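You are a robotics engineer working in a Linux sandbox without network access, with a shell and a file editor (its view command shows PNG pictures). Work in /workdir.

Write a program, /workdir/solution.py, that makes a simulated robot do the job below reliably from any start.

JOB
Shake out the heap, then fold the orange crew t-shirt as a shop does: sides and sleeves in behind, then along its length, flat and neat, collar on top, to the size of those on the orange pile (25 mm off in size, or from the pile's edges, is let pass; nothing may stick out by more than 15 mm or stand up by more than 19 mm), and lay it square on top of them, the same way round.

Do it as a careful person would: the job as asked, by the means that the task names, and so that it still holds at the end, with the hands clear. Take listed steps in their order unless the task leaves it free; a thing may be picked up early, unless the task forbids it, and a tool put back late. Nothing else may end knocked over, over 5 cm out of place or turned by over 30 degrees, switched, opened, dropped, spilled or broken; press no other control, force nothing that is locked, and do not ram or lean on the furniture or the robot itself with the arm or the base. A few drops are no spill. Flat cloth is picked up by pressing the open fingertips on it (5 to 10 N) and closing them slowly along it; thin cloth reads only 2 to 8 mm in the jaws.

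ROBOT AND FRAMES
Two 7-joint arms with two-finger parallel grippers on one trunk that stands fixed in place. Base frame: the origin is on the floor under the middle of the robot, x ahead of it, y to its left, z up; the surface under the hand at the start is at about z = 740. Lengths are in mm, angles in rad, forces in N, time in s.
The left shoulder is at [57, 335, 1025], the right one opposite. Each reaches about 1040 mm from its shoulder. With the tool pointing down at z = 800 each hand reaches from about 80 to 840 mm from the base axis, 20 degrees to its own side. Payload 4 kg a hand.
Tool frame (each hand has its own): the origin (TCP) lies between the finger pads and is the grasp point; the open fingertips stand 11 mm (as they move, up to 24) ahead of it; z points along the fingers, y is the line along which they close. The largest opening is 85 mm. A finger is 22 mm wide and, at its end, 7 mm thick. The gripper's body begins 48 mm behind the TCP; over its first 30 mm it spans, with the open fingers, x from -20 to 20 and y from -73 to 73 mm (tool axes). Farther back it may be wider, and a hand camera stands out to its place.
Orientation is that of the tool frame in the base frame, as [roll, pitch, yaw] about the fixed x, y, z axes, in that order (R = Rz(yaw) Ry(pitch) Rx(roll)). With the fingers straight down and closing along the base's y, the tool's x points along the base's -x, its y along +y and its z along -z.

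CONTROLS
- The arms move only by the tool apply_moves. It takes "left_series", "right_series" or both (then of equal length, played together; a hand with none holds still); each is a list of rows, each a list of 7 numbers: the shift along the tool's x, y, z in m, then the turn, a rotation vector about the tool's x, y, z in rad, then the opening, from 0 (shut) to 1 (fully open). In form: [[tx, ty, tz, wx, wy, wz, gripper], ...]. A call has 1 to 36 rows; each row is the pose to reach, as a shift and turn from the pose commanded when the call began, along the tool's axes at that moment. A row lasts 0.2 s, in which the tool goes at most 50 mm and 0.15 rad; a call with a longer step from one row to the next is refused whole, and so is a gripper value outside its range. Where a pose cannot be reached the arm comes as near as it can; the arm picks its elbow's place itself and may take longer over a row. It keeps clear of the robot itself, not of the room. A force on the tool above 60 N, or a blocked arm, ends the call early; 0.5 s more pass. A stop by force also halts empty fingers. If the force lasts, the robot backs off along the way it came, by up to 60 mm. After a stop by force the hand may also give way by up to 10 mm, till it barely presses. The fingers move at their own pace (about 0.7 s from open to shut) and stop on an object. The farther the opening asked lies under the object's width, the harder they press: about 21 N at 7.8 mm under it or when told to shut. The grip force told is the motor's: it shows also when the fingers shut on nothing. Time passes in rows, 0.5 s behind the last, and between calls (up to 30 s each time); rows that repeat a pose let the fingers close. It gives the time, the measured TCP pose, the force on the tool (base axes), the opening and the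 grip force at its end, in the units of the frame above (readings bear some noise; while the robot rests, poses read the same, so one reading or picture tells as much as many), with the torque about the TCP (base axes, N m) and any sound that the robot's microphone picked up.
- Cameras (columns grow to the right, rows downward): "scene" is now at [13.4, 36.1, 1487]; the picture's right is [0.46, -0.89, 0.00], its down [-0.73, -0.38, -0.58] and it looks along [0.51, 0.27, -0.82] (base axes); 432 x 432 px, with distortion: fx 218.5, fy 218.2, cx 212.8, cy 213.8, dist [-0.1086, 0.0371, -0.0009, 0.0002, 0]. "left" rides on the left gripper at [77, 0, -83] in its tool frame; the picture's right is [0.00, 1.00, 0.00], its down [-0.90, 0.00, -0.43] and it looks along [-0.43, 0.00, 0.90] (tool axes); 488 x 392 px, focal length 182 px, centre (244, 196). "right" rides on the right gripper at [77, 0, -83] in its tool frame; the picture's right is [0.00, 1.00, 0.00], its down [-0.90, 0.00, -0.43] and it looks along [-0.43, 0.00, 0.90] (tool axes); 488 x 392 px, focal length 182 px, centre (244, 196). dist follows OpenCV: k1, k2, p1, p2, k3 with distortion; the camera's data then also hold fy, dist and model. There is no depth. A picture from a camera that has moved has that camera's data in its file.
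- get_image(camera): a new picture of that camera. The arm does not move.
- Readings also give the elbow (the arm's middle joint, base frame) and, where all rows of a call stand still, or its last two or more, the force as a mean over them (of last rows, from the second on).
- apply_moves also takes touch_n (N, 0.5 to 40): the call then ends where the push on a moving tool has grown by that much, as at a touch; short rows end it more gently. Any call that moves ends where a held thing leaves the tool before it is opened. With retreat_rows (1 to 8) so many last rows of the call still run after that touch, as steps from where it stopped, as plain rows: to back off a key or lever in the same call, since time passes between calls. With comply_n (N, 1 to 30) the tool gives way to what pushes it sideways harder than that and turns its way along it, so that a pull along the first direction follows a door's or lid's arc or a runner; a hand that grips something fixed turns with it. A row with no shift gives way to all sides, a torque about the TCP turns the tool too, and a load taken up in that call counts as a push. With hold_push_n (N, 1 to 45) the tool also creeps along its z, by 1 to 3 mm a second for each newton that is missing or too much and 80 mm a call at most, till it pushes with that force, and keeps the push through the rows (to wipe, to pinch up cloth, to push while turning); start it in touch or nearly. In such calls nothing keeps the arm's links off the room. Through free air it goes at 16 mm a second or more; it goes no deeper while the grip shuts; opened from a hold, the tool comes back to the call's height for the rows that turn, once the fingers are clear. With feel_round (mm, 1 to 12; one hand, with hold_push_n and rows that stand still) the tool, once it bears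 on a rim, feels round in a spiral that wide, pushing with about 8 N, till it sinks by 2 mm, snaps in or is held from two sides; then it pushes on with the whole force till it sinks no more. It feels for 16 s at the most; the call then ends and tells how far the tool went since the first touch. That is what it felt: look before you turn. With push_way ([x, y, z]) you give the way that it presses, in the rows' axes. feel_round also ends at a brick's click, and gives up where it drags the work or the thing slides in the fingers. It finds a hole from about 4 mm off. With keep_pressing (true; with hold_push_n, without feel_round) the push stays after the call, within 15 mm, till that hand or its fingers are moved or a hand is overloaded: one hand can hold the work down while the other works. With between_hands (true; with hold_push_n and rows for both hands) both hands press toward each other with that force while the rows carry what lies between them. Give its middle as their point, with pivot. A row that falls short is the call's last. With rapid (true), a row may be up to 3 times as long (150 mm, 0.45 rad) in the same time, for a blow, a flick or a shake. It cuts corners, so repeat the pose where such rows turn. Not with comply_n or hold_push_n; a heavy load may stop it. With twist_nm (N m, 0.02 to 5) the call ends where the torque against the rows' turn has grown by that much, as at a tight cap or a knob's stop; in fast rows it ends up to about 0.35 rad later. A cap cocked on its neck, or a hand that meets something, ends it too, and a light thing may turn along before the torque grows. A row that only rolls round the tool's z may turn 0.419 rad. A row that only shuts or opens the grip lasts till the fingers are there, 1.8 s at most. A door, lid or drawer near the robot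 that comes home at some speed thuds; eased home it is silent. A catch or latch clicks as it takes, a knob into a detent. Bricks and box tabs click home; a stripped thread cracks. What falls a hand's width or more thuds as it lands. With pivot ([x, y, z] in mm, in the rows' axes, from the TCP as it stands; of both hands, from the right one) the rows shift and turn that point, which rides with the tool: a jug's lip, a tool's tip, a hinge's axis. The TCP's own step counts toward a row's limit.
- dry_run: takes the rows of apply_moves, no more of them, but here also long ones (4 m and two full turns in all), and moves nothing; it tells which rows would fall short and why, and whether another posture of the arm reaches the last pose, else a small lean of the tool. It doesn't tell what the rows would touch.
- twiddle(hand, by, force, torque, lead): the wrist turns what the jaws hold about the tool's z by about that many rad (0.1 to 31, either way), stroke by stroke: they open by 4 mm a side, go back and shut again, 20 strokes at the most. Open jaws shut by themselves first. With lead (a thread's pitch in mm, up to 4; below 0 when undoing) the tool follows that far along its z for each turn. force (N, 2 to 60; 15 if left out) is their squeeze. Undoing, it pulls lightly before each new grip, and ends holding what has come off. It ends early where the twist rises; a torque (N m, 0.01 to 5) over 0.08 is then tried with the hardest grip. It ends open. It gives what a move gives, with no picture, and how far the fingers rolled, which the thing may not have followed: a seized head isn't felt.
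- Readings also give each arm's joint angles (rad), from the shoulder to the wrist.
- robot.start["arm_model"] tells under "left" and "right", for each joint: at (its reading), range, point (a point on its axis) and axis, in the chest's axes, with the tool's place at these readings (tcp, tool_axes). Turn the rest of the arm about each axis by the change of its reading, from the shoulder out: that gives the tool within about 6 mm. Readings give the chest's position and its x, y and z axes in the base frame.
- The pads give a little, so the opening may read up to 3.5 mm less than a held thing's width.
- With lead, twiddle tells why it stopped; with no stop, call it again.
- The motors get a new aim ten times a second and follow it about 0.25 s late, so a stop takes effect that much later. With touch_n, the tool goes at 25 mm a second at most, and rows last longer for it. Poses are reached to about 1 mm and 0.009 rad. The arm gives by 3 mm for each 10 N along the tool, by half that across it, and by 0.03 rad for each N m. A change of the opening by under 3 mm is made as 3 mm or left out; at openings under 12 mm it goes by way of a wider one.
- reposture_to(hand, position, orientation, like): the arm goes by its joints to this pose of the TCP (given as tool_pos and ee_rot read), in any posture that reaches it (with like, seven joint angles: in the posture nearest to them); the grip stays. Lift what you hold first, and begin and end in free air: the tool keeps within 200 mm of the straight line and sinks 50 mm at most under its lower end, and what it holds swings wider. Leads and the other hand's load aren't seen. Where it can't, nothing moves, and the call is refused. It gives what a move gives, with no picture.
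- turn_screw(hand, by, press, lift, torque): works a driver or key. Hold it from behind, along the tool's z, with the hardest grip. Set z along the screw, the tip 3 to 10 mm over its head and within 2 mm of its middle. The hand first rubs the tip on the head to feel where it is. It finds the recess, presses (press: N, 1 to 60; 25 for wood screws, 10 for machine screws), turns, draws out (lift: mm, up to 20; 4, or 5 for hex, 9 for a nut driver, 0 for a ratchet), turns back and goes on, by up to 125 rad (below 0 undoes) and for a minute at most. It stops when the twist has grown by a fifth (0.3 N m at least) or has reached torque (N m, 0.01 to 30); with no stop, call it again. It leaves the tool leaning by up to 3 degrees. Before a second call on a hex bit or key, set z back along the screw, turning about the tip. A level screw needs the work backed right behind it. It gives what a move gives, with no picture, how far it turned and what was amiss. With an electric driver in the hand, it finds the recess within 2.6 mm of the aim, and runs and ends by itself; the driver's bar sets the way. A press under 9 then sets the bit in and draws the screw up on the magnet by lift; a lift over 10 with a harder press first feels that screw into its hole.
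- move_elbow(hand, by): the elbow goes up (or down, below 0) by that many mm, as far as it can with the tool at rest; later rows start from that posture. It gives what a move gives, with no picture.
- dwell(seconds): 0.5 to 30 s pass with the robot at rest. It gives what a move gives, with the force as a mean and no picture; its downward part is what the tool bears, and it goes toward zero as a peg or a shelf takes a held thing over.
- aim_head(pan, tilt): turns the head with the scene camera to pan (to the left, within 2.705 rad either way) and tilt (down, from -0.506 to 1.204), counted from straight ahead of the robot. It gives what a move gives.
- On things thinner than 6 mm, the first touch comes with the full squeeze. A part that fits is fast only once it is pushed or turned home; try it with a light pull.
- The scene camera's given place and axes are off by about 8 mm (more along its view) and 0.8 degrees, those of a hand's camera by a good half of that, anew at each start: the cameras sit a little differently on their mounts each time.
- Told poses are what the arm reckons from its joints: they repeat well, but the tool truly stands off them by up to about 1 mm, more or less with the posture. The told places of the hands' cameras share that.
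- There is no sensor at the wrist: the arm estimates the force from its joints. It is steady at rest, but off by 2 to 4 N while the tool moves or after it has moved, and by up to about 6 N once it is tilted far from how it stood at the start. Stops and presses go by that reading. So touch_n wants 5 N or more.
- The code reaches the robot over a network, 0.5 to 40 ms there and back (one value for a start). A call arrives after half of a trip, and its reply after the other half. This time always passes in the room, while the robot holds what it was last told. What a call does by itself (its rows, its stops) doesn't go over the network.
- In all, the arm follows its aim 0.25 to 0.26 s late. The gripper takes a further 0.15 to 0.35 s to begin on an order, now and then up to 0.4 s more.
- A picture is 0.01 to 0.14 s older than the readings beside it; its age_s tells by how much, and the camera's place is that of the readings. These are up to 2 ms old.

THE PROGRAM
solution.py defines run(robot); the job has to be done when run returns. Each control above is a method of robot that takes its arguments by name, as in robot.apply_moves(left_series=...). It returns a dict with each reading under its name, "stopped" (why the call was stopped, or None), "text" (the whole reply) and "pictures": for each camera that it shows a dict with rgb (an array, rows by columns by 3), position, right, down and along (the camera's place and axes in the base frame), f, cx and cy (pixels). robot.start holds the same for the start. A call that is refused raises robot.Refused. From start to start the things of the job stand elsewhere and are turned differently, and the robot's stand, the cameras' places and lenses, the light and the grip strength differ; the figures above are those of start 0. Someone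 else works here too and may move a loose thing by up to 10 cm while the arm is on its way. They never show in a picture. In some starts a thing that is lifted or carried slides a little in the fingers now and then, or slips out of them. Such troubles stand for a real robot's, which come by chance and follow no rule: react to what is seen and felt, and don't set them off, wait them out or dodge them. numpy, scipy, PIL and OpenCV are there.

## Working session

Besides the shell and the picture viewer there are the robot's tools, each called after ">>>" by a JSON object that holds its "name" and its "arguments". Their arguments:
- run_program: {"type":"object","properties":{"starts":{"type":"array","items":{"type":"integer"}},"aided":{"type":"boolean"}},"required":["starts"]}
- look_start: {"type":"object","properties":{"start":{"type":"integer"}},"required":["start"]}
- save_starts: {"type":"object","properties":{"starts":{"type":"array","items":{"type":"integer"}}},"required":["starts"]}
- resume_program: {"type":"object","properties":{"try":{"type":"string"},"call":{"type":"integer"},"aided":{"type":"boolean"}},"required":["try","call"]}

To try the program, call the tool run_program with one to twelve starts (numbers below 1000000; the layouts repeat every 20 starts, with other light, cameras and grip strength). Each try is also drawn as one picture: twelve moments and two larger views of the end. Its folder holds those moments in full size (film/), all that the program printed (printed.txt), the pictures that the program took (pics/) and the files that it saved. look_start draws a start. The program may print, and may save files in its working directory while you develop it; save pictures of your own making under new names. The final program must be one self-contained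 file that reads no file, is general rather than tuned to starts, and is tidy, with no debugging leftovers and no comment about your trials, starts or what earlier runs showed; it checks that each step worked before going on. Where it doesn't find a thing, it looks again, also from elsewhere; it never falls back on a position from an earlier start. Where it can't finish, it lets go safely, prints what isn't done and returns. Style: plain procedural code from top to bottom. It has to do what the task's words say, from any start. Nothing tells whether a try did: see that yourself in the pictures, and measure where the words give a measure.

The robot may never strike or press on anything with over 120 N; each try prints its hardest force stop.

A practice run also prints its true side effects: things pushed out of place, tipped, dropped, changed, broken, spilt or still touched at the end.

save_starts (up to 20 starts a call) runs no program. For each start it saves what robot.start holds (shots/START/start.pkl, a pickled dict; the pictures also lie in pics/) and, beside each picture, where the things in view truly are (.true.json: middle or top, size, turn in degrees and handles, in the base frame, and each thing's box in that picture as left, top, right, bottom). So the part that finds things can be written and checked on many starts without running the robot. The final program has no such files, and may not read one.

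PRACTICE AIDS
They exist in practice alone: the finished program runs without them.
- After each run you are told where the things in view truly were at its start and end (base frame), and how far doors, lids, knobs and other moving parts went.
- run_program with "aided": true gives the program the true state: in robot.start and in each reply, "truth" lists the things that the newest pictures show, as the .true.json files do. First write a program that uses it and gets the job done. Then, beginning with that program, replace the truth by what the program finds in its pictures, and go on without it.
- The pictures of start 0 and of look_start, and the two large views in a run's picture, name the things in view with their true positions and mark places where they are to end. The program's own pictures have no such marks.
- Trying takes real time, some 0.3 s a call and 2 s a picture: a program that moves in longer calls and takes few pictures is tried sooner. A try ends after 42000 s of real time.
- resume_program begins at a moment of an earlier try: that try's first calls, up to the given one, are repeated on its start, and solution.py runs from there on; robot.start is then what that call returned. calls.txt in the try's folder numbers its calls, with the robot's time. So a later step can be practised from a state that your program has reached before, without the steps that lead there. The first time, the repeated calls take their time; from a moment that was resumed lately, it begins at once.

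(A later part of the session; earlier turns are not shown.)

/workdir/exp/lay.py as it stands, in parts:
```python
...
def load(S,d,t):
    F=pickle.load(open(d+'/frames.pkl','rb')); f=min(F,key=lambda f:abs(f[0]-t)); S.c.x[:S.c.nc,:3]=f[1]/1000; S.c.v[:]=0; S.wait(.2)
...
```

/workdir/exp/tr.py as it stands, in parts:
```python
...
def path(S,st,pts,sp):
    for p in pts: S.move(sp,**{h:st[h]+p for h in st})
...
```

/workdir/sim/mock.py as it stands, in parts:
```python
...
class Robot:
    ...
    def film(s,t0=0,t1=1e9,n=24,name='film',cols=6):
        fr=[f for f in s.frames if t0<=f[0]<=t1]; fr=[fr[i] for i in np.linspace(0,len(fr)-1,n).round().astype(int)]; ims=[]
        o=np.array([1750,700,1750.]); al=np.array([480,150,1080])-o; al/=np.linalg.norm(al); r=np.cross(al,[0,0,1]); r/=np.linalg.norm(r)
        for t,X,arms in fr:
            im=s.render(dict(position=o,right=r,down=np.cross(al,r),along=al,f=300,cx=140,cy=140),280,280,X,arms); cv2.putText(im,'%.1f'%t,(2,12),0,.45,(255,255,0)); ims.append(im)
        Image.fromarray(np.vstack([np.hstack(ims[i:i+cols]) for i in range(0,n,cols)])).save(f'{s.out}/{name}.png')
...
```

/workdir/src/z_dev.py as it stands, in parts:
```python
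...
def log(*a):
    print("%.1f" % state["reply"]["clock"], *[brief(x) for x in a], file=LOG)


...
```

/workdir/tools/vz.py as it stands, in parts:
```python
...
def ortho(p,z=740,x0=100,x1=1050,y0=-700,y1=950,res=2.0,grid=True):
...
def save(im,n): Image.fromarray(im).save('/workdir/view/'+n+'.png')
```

```bash
cd /workdir && cat runs/005_start102/printed.txt | tail -8 | cut -c1-200; cat tools/looks.py; cat tools/vz.py | head -60
```

```text
  File "solution.py", line 68, in play
    r = S["robot"].apply_moves(**args, **kw)
    return self._answer()
           ~~~~~~~~~~~~^^
Refused: the controller broke the call off; the robot may have moved
"""looks.py NAME DIR... : ortho views of every look (left+right pair) with fit overlay; mock truth beside it"""
import sys,glob,re,os; sys.path[:0]=['/workdir/sim','/workdir/tools']
import numpy as np, cv2, vz
from PIL import Image
def prog():
    g={}; exec(''.join(open(f).read() for f in sorted(glob.glob('/workdir/src/[a-g]_*.py'))),g); return g
G=prog(); RES=2.6; X1,Y1=1060,860
P=lambda p:np.round(np.stack([(Y1-np.asarray(p)[...,1])/RES,(X1-np.asarray(p)[...,0])/RES],-1)).astype(np.int32)
def pile_of(d):
    m=re.search(r'pile \{origin=\[(.*?),(.*?)\] angle=(.*?) size=\[(.*?),(.*?)\]',open(d+'/log.txt').read()); v=list(map(float,m.groups()))
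    return dict(origin=np.array(v[:2]),angle=v[2],size=np.array(v[3:]),top=779.)
def pairs(d):
    fs=sorted(glob.glob(d+'/pics/*_left.png'))
    for f in fs:
        n=int(os.path.basename(f).split('_')[0]); r=f'{d}/pics/{n+1:03d}_right.png'
        if n and os.path.exists(r): yield f,r
def panel(d,f,r,truth=True):
    ps=[G['prepared'](vz.load(x),c) for x,c in((f,'left'),(r,'right'))]; G['state']['pile']=pile_of(d)
    im=vz.ortho(ps[0],744,150,X1,-130,Y1,RES,False).copy()
    try:
        sh=G['shirt_in'](ps); fit=G['fit_pattern'](sh)
        for p,m in zip(P(G['placed'](fit,G['EDGE'])),fit['met']): cv2.circle(im,tuple(map(int,p)),1,(0,255,0) if m>.5 else(0,0,255),-1)
        t='%.0f ink%.0f a%.0f'%(fit['score'],fit['ink'],sh['area']/1000)
    except Exception as e: t=str(e)[:20]
    cv2.putText(im,d[-5:]+' '+os.path.basename(f)[:3]+' '+t,(2,12),0,.45,(255,255,0)); out=[im]
    if truth and os.path.exists(f[:-4]+'.npy'):
        import pins
        global S
        if 'S' not in globals(): S=pins.Sim()
        X=np.load(f[:-4]+'.npy').astype(float); H,W=im.shape[:2]; c=(X1-H*RES/2,Y1-W*RES/2)
        t=S.view(np.array([c[0],c[1],740+1e5]),np.array([0,0,-1.]),np.array([0,-1.,0]),1e5/RES,W,H,X)
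        for k,nm in zip(S.c.keys,('h','H','s','S','N')): cv2.putText(t,nm,tuple(map(int,P(X[k,:2]))),0,.5,(0,0,255),2)
        out.append(t)
    return out
if __name__=='__main__':
    ims=[]
    for d in sys.argv[3:]:
        for f,r in list(pairs(d))[int(os.environ.get('FROM',1)):int(os.environ.get('TO',99))]: ims+=panel(d,f,r)
    c=int(sys.argv[2])
    while len(ims)%c: ims.append(ims[0]*0)
    vz.save(np.vstack([np.hstack(ims[i:i+c]) for i in range(0,len(ims),c)]),sys.argv[1])
import numpy as np, cv2, pickle, json, glob, os
from PIL import Image
def load(path):
    d=json.load(open(path[:-4]+'.json')); p={k:(np.array(v) if isinstance(v,list) else v) for k,v in d.items()}
    p['rgb']=np.array(Image.open(path).convert('RGB')); return p
def project(p,P):
    d=np.asarray(P,float)-p['position']
    z=d@p['along']; zz=np.where(z>1,z,np.nan); x=d@p['right']/zz; y=d@p['down']/zz
    if p.get('dist') is not None:
        k1,k2,p1,p2,k3=p['dist']; r2=x*x+y*y; g=1+k1*r2+k2*r2*r2+k3*r2**3
        x,y=x*g+2*p1*x*y+p2*(r2+2*x*x), y*g+p1*(r2+2*y*y)+2*p2*x*y
    return np.stack([p['cx']+p['f']*x,p['cy']+p.get('fy',p['f'])*y],-1)
def ortho(p,z=740,x0=100,x1=1050,y0=-700,y1=950,res=2.0,grid=True):
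    xs=np.arange(x1,x0,-res); ys=np.arange(y1,y0,-res)
    X,Y=np.meshgrid(xs,ys,indexing='ij')
    uv=np.nan_to_num(project(p,np.stack([X,Y,np.full_like(X,z)],-1)),nan=-9).astype(np.float32)
    im=cv2.remap(p['rgb'],uv[...,0],uv[...,1],cv2.INTER_CUBIC)
    if grid:
        for x in range(int(np.ceil(x0/100))*100,int(x1),100):
            r=min(int((x1-x)/res),im.shape[0]-1); im[r,::4]=(0,0,255); cv2.putText(im,str(x),(2,r-2),0,.35,(255,255,0),1)
        for y in range(int(np.ceil(y0/100))*100,int(y1),100):
            c=min(int((y1-y)/res),im.shape[1]-1); im[::4,c]=(0,0,255); cv2.putText(im,str(y),(c+2,10),0,.35,(255,255,0),1)
    return im
def save(im,n): Image.fromarray(im).save('/workdir/view/'+n+'.png')
```

```bash
cd /workdir && cat > tools/stage.py <<'EOF'
"""stage.py NAME COLS N x0 x1 y0 y1 res DIR... : ortho crop of the N-th left picture after the first diagonal look"""
import sys,glob,re,os; sys.path[:0]=['/workdir/tools']
import numpy as np, cv2, vz
def pics(d):
    """pictures in order with the log line before and after"""
    L=open(d+'/log.txt').read().split('\n'); fs=sorted(glob.glob(d+'/pics/*.png'))[3:]; out=[]; k=0
    for i,l in enumerate(L):
        if re.match(r'[\d.]+   pic ',l) and k<len(fs):
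            who=[x for x in L[:i] if '   . ' in x][-1].split()[2]
            out.append((fs[k],who,l)); k+=1
    return out
if __name__=='__main__':
    n,c,who,cam,idx=sys.argv[1],int(sys.argv[2]),sys.argv[3],sys.argv[4],int(sys.argv[5]); x0,x1,y0,y1,res,z=map(float,sys.argv[6:12]); ims=[]
    for d in sys.argv[12:]:
        if not os.path.exists(d+'/film.png'): continue
        f=[f for f,w,l in pics(d) if re.search(who,w) and f.endswith(cam+'.png')]
        if not -len(f)<=idx<len(f): continue
        f=f[idx]; im=vz.ortho(vz.load(f),z,x0,x1,y0,y1,res,True).copy()
        cv2.putText(im,f.split('start')[-1].replace('/pics',''),(30,26),0,.5,(255,255,255)); ims.append(im)
    while len(ims)%c: ims.append(ims[0]*0)
    vz.save(np.vstack([np.hstack(ims[i:i+c]) for i in range(0,len(ims),c)]),n)
EOF
python3 tools/stage.py s1 4 "look<shake" left -1 200 1000 -130 720 1.9 744 runs/011_start*; python3 tools/stage.py s2 4 "look<fold" left 0 200 1020 -130 720 1.9 744 runs/011_start*; ls view/s1.png view/s2.png
```

```text
view/s1.png
view/s2.png
```

View /workdir/view/s1.png

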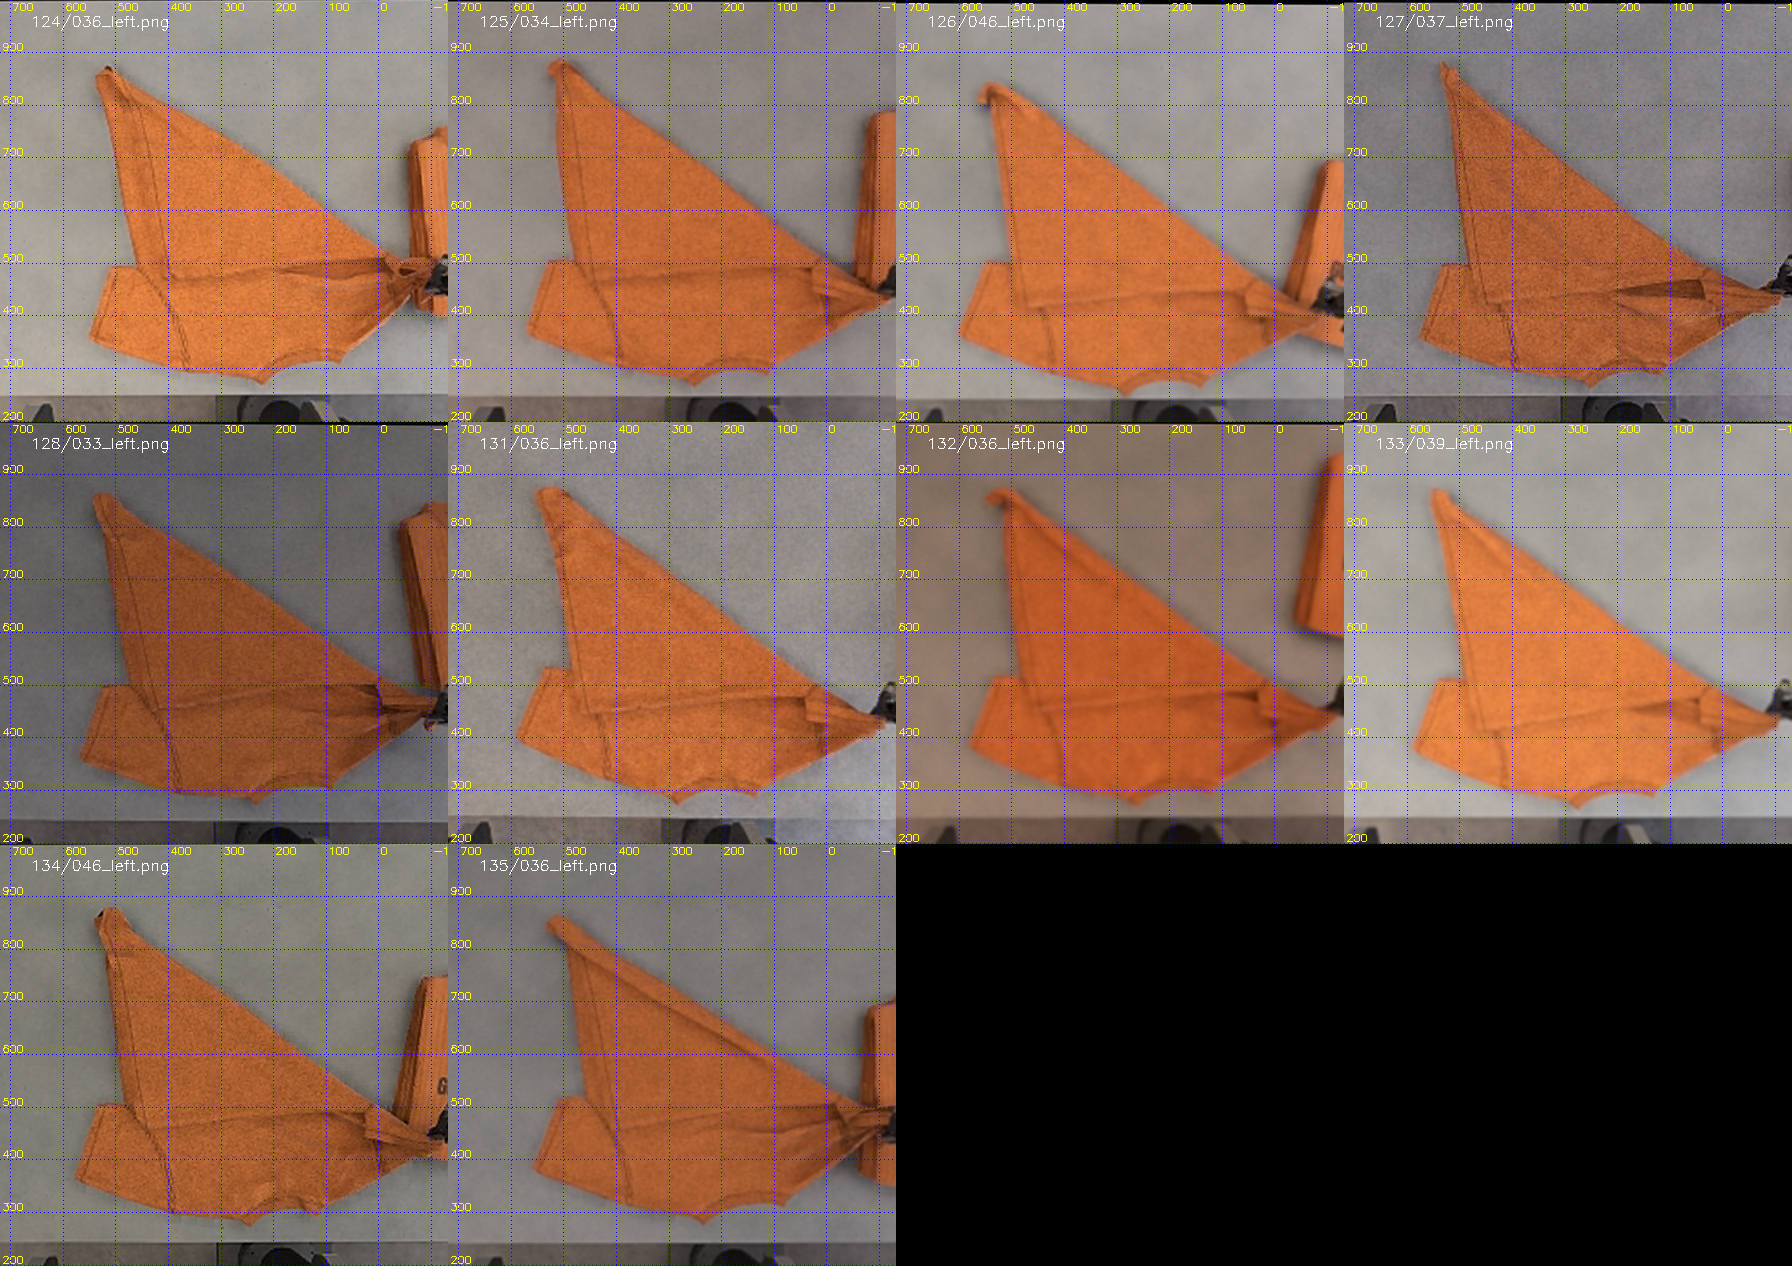

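View /workdir/view/s2.png

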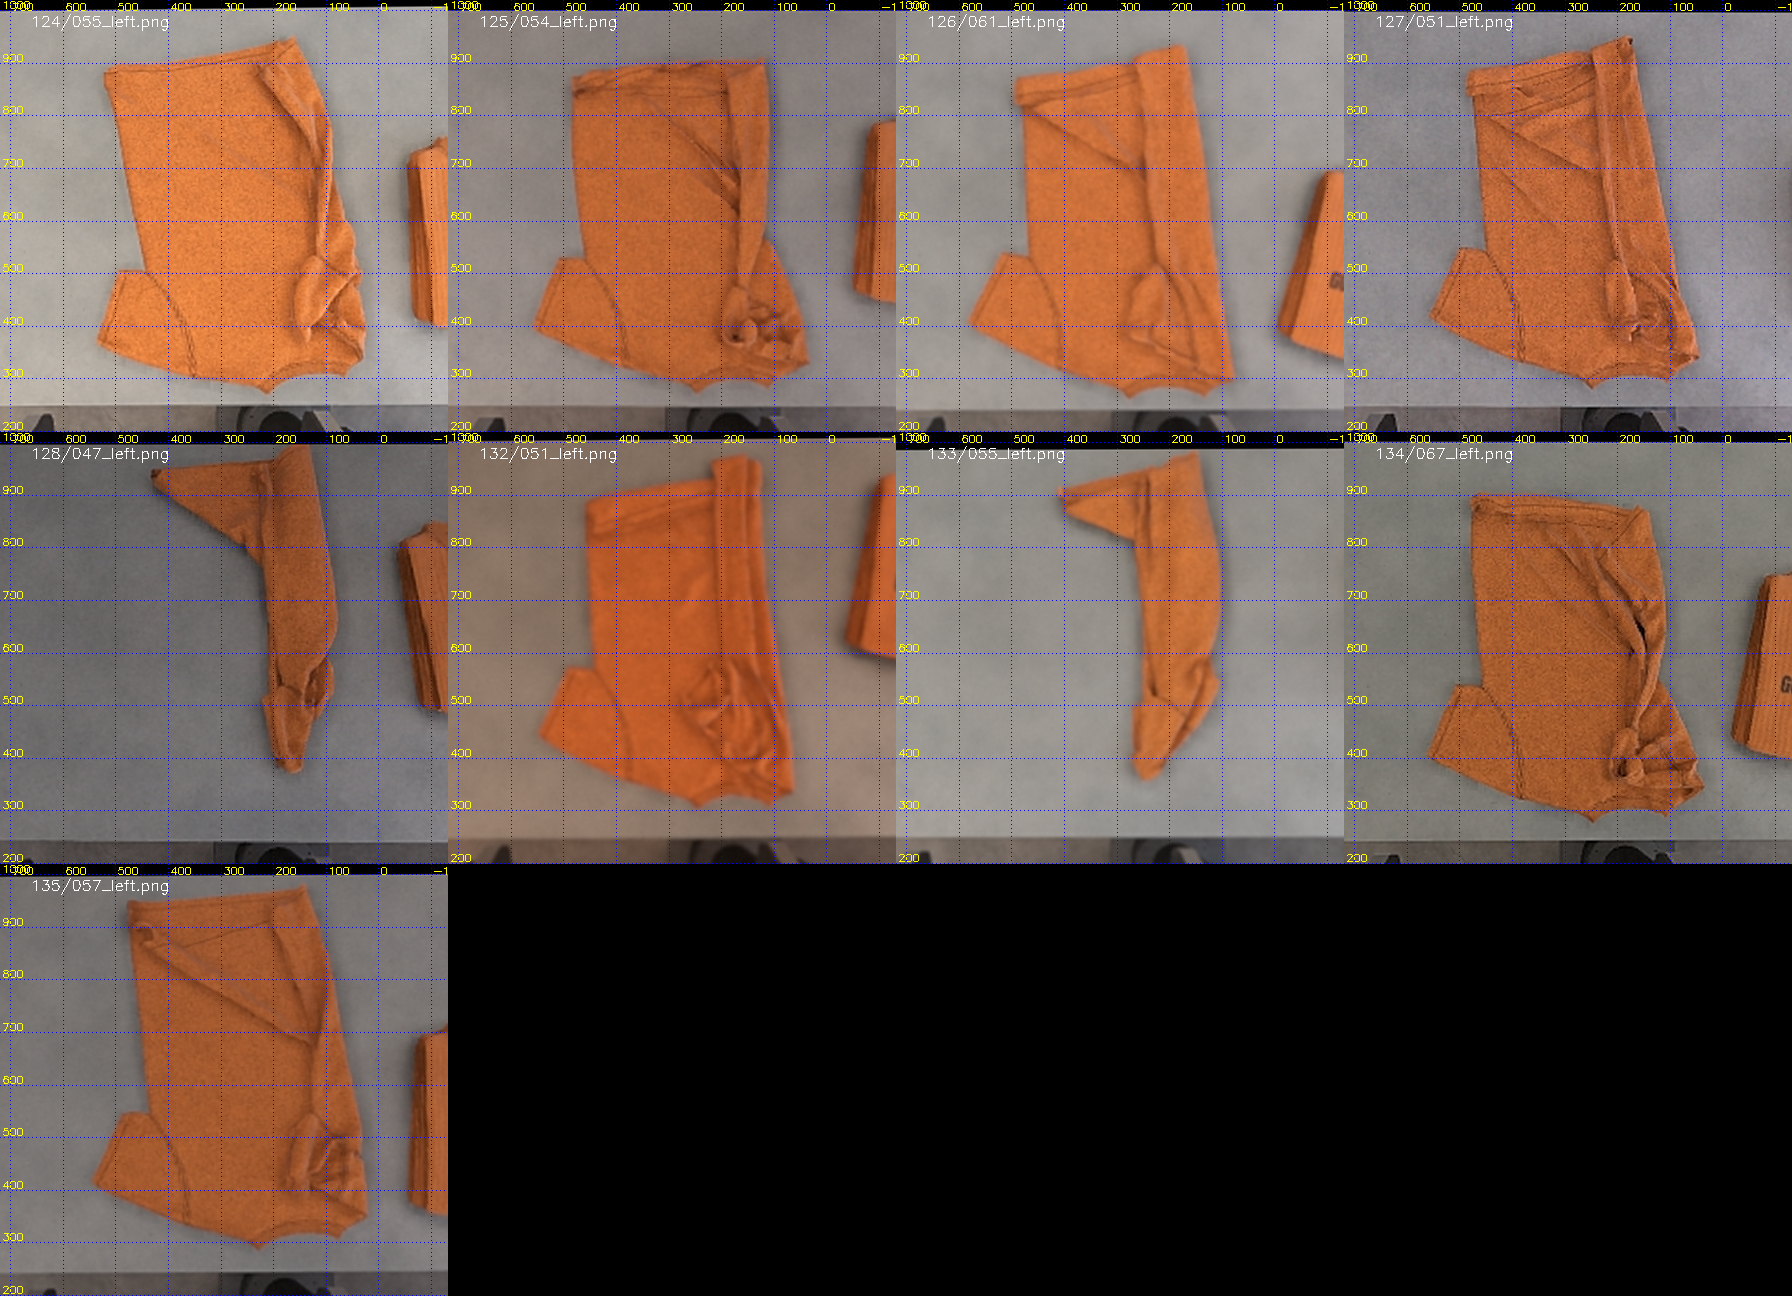

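```bash
cd /workdir && python3 tools/stage.py s3 6 "look<fold" left 1 230 1020 0 500 1.7 748 runs/011_start*; python3 tools/stage.py s4 6 "look<fold" left 2 230 720 0 500 1.7 752 runs/011_start*; python3 tools/stage.py s5 3 "finale" right 0 300 1000 -520 20 1.2 790 runs/011_start*; python3 - <<'EOF'
from PIL import Image
import numpy as np
a,b=[np.array(Image.open('/workdir/view/%s.png'%n)) for n in ('s3','s4')]
Image.fromarray(np.vstack([a,b])).save('/workdir/view/s34.png')
EOF
for k in 124 125 126 127 132 135; do echo == $k; grep "  pic" runs/011_start$k/log.txt | grep -o "^[0-9.]*\|top_z=[0-9]*\|lies_open=[0-9.]*" | tr '\n' ' ' | sed 's/top_z=//g; s/lies_open=//g'; echo; done
```

```text
== 124
6.1 8.4 884 0.12 8.4 21.8 1573 0.07 25.8 1192 0.15 44.0 1470 0.12 46.3 1237 0.12 57.0 826 0.61 70.2 832 0.88 73.7 864 0.77 81.5 795 0.75 85.9 780 0.75 85.9 97.5 788 0.48 105.6 786 0.48 105.6 116.8 803 0.25 121.4 803 0.25 121.4 142.6 1163 0.08 146.0 822 0.30 151.1 817 0.31   151.1 817 0.31   151.1 817 0.31   
== 125
5.7 8.0 884 0.12 8.0 21.3 1568 0.07 25.1 1327 0.15 39.4 1449 0.11 41.8 1246 0.13 53.5 827 0.61 74.2 832 0.84 78.1 891 0.71 86.0 794 0.68 90.8 793 0.68 90.8 104.6 792 0.48 112.3 788 0.49 112.3 138.6 834 0.27 145.3 820 0.27 145.3 159.3 1169 0.10 162.8 829 0.32 167.5 827 0.33   167.5 827 0.33   167.5 827 0.33   
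== 126
5.7 7.0 8.9 884 0.12 8.9 21.1 877 0.11 21.1 38.5 1567 0.07 41.7 1328 0.16 53.7 1466 0.13 56.2 1200 0.13 65.7 833 0.59 87.4 834 0.83 91.2 793 0.65 99.7 773 0.66 99.7 112.5 801 0.46 120.9 790 0.46 120.9 144.5 804 0.24 149.5 812 0.24 149.5 160.2 1150 0.08 163.8 833 0.28 167.9 824 0.30   167.9 824 0.30   167.9 824 0.30   
== 127
5.8 6.8 8.4 884 0.12 8.4 20.0 1565 0.07 23.2 1326 0.15 38.0 1453 0.15 40.4 1267 0.15 51.3 829 0.57 65.2 830 0.82 68.8 799 0.65 75.1 792 0.65 75.1 83.8 792 0.45 91.5 791 0.45 91.5 113.5 803 0.26 119.1 800 0.26 119.1 129.9 1166 0.09 133.5 837 0.28 138.3 822 0.30    138.3 822 0.30    138.3 822 0.30    
== 132
5.6 6.8 8.5 884 0.12 8.5 22.2 1565 0.07 25.4 1325 0.16 37.4 1464 0.13 39.7 1237 0.13 50.2 824 0.59 71.5 834 0.81 75.1 810 0.63 83.1 777 0.64 83.1 103.7 790 0.44 112.3 797 0.44 112.3 133.7 853 0.21 138.6 836 0.21 138.6 150.3 1146 0.07 154.0 831 0.26 158.6 826 0.28   158.6 826 0.28   158.6 826 0.28   
== 135
6.0 7.1 8.6 884 0.12 8.6 19.4 1580 0.07 22.9 1255 0.15 35.3 1475 0.11 37.8 1235 0.11 47.0 832 0.58 63.8 838 0.86 67.3 868 0.75 75.5 796 0.74 82.3 787 0.75 82.3 96.0 790 0.47 103.5 792 0.48 103.5 131.4 823 0.24 138.0 820 0.24 138.0 
```

View /workdir/view/s34.png

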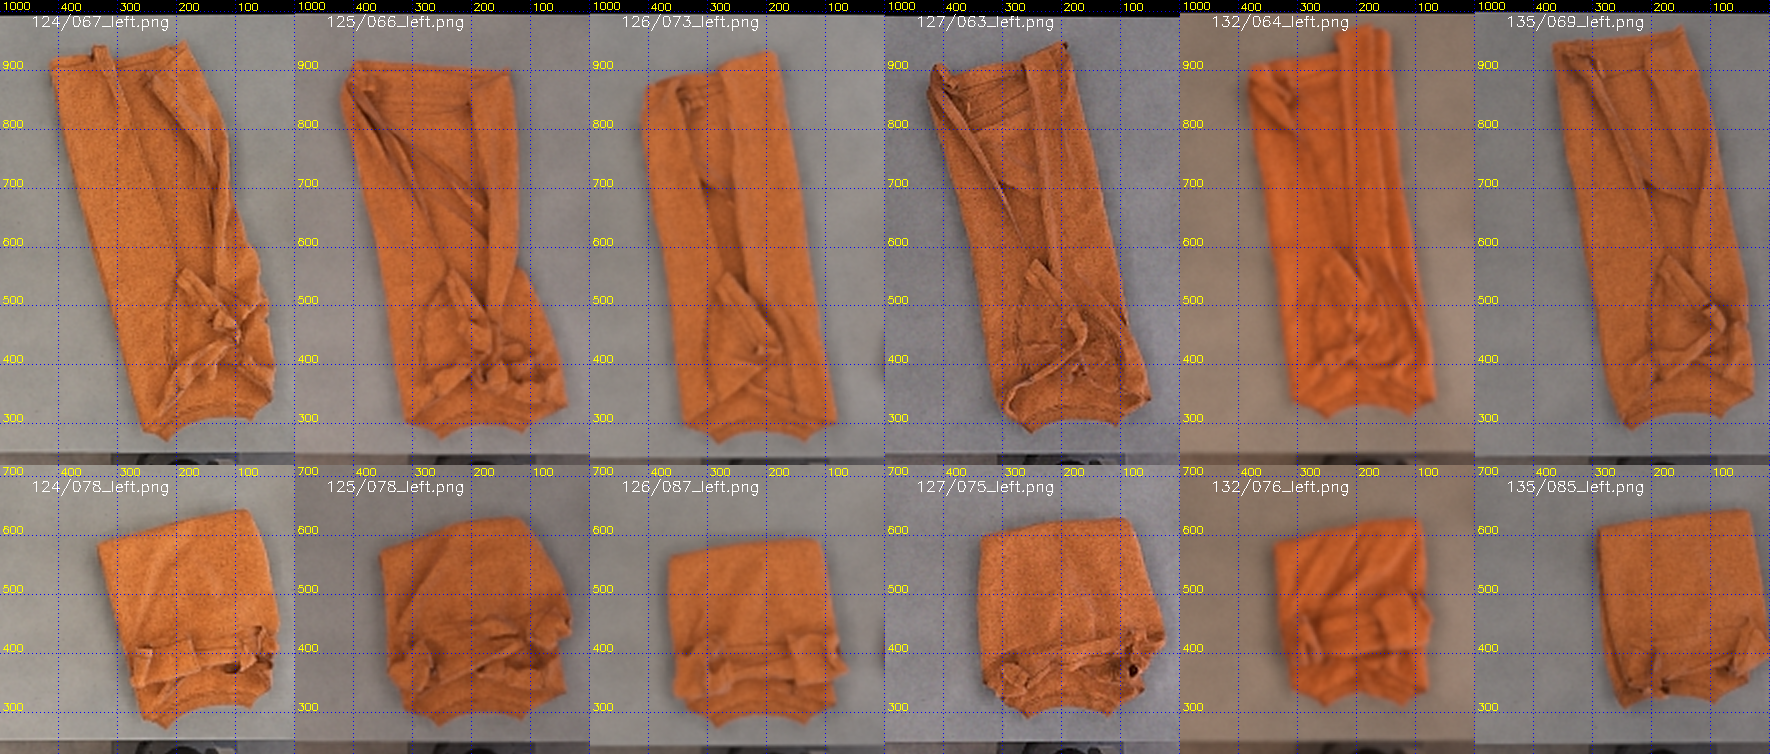

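View /workdir/view/s5.png

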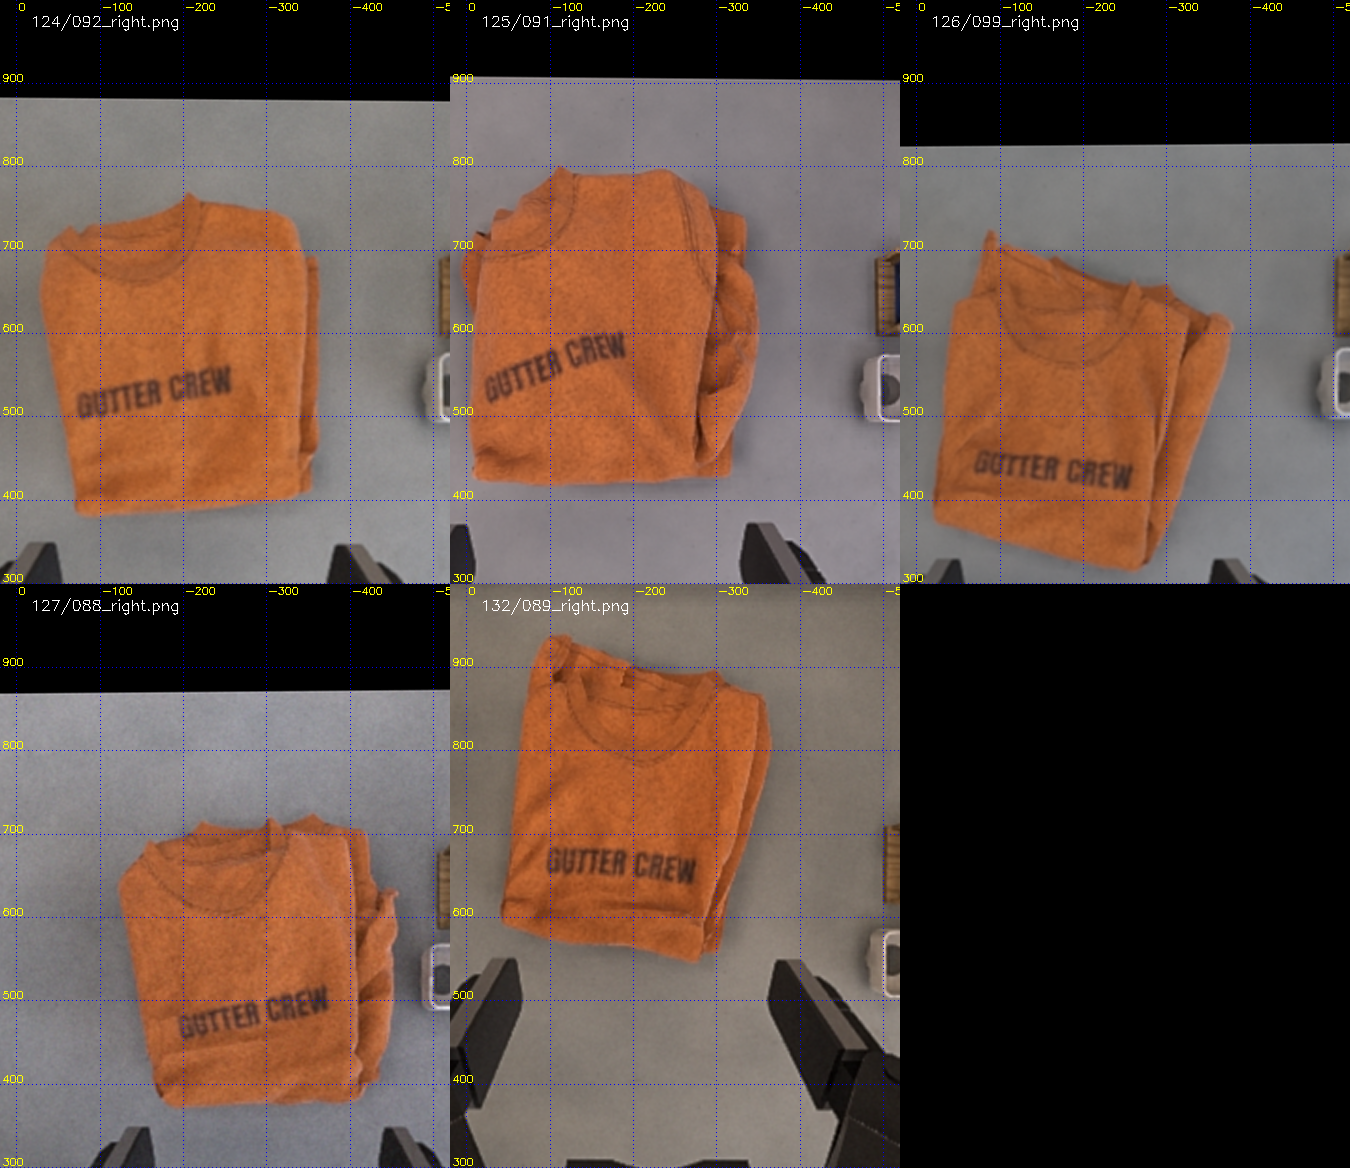

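```bash
cd /workdir && cat > tools/crop.py <<'EOF'
"""crop.py NAME COLS WHO CAM IDX c0 c1 r0 r1 scale DIR... : raw crops"""
import sys,re,os; sys.path[:0]=['/workdir/tools']
import numpy as np, cv2, vz
from stage import pics
n,c,who,cam,idx=sys.argv[1],int(sys.argv[2]),sys.argv[3],sys.argv[4],int(sys.argv[5]); c0,c1,r0,r1=map(int,sys.argv[6:10]); s=float(sys.argv[10]); ims=[]
for d in sys.argv[11:]:
    if not os.path.exists(d+'/film.png'): continue
    f=[f for f,w,l in pics(d) if re.search(who,w) and f.endswith(cam+'.png')]
    if not -len(f)<=idx<len(f): continue
    f=f[idx]; im=cv2.resize(vz.load(f)['rgb'][r0:r1,c0:c1],None,fx=s,fy=s,interpolation=cv2.INTER_CUBIC)
    cv2.putText(im,f.split('start')[-1].replace('/pics',''),(4,14),0,.5,(255,255,0)); ims.append(im)
while len(ims)%c: ims.append(ims[0]*0)
vz.save(np.vstack([np.hstack(ims[i:i+c]) for i in range(0,len(ims),c)]),n)
EOF
python3 tools/crop.py c1 3 finale left 0 130 350 60 220 2.7 runs/011_start*; grep "  pic" runs/011_start124/log.txt | tail -1
```

```text
151.1   pic scene {centre=[562,-193,792] corners=[[393,-78,806],[410,-325,802],[730,-325,787],[708,-30,772]] top_z=817 own_corners=[[713,-95,789],[687,-320,784],[666,-210,797],[638,-197,790]] lies_open=0.31 neck=[737,-131,781]} {centre=[578,-208,769] size=[286,372,20] yaw=-86 tilt=0 foot_top_z=[760,779]} {centre=[594,-199,749] size=[286,372,20] yaw=-89 tilt=0 foot_top_z=[736,762]}
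```

View /workdir/view/c1.png

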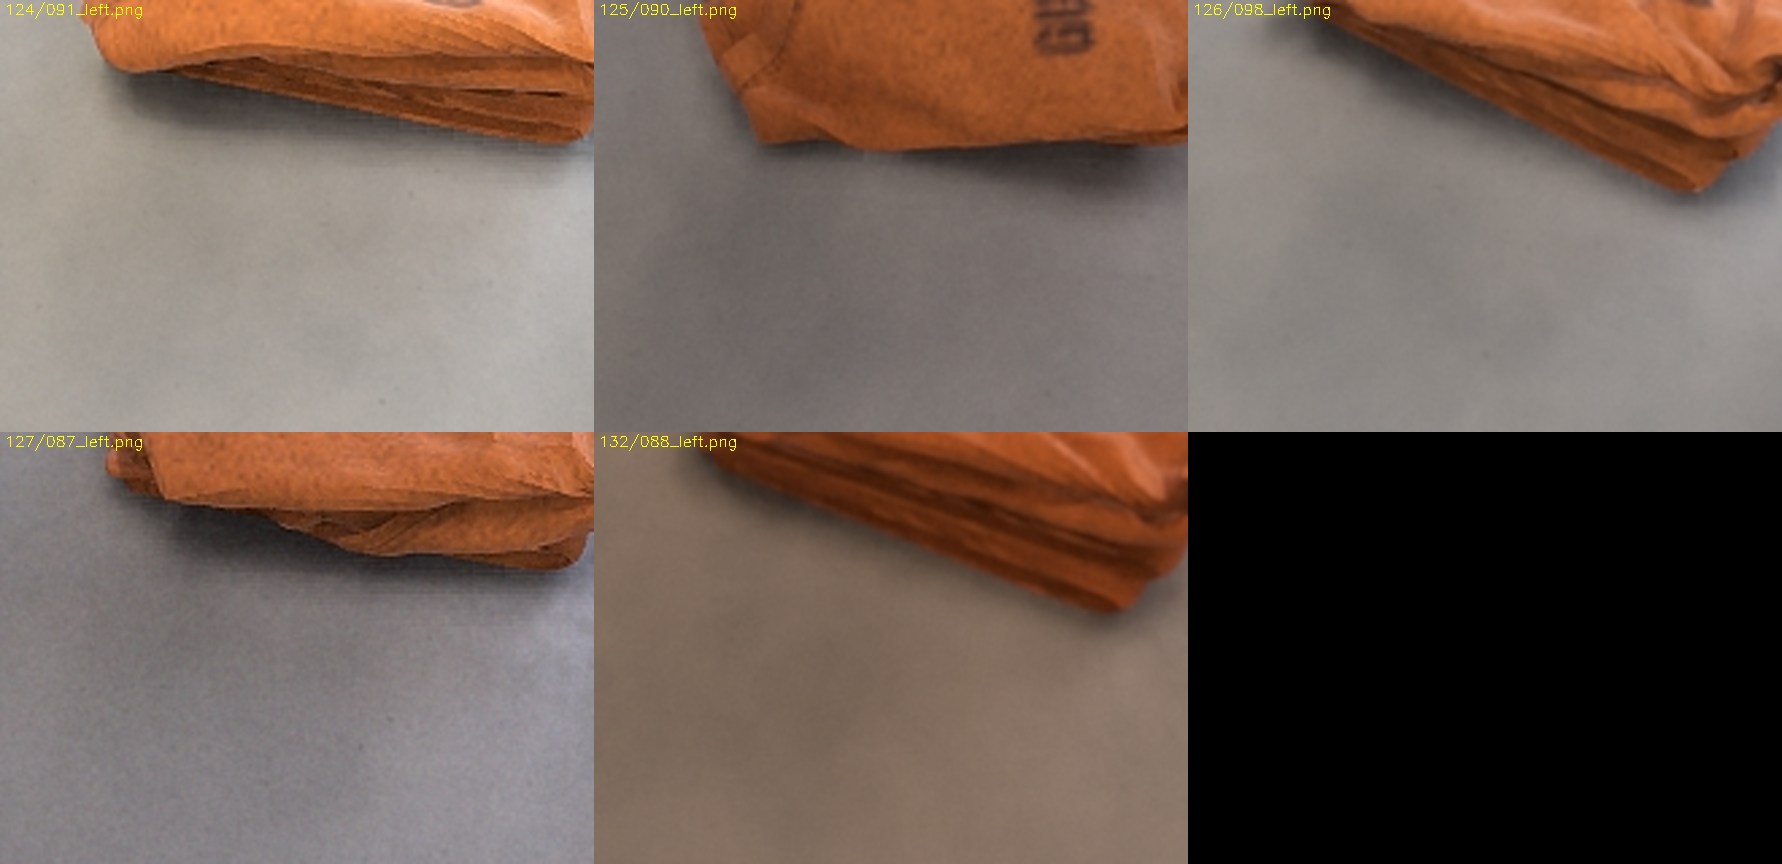

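```bash
cd /workdir && python3 tools/crop.py c1 2 finale left 0 130 400 0 135 3.3 runs/011_start*; for k in 124 125 126 127 132; do grep "  pic" runs/011_start$k/log.txt | tail -1 | cut -c1-330; done
```

```text
151.1   pic scene {centre=[562,-193,792] corners=[[393,-78,806],[410,-325,802],[730,-325,787],[708,-30,772]] top_z=817 own_corners=[[713,-95,789],[687,-320,784],[666,-210,797],[638,-197,790]] lies_open=0.31 neck=[737,-131,781]} {centre=[578,-208,769] size=[286,372,20] yaw=-86 tilt=0 foot_top_z=[760,779]} {centre=[594,-199,749] s
167.5   pic scene {centre=[604,-155,791] corners=[[440,-31,796],[454,-299,795],[782,-280,787],[708,11,741]] top_z=827 own_corners=[[749,-77,783],[706,-326,781],[742,-231,784],[630,-118,788]] lies_open=0.33 neck=[759,-64,771]} {centre=[616,-204,769] size=[286,372,20] yaw=-93 tilt=0 foot_top_z=[760,779]} {centre=[633,-205,749] siz
167.9   pic scene {centre=[481,-174,793] corners=[[320,-275,796],[600,-378,786],[722,-81,783],[367,-27,808]] top_z=824 own_corners=[[722,-81,783],[585,-350,794],[571,-147,803],[513,-205,789]] lies_open=0.30 neck=[641,-179,787]} {centre=[514,-188,769] size=[286,372,20] yaw=-105 tilt=0 foot_top_z=[760,779]} {centre=[529,-182,749] 
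138.3   pic scene {centre=[536,-290,791] corners=[[384,-174,793],[406,-426,795],[660,-468,744],[653,-113,782]] top_z=822 own_corners=[[702,-152,780],[624,-453,760],[674,-289,800],[578,-294,784]] lies_open=0.30 neck=[700,-234,785]} {centre=[574,-299,769] size=[286,372,20] yaw=-86 tilt=0 foot_top_z=[760,779]} {centre=[589,-291,749
158.6   pic scene {centre=[713,-189,794] corners=[[545,-273,797],[862,-350,794],[940,-96,781],[594,-46,803]] top_z=826 own_corners=[[933,-116,792],[867,-322,787],[745,-152,795],[740,-201,784]] lies_open=0.28 neck=[864,-203,796]} {centre=[746,-200,769] size=[286,372,20] yaw=-100 tilt=0 foot_top_z=[760,779]} {centre=[762,-199,749]
```

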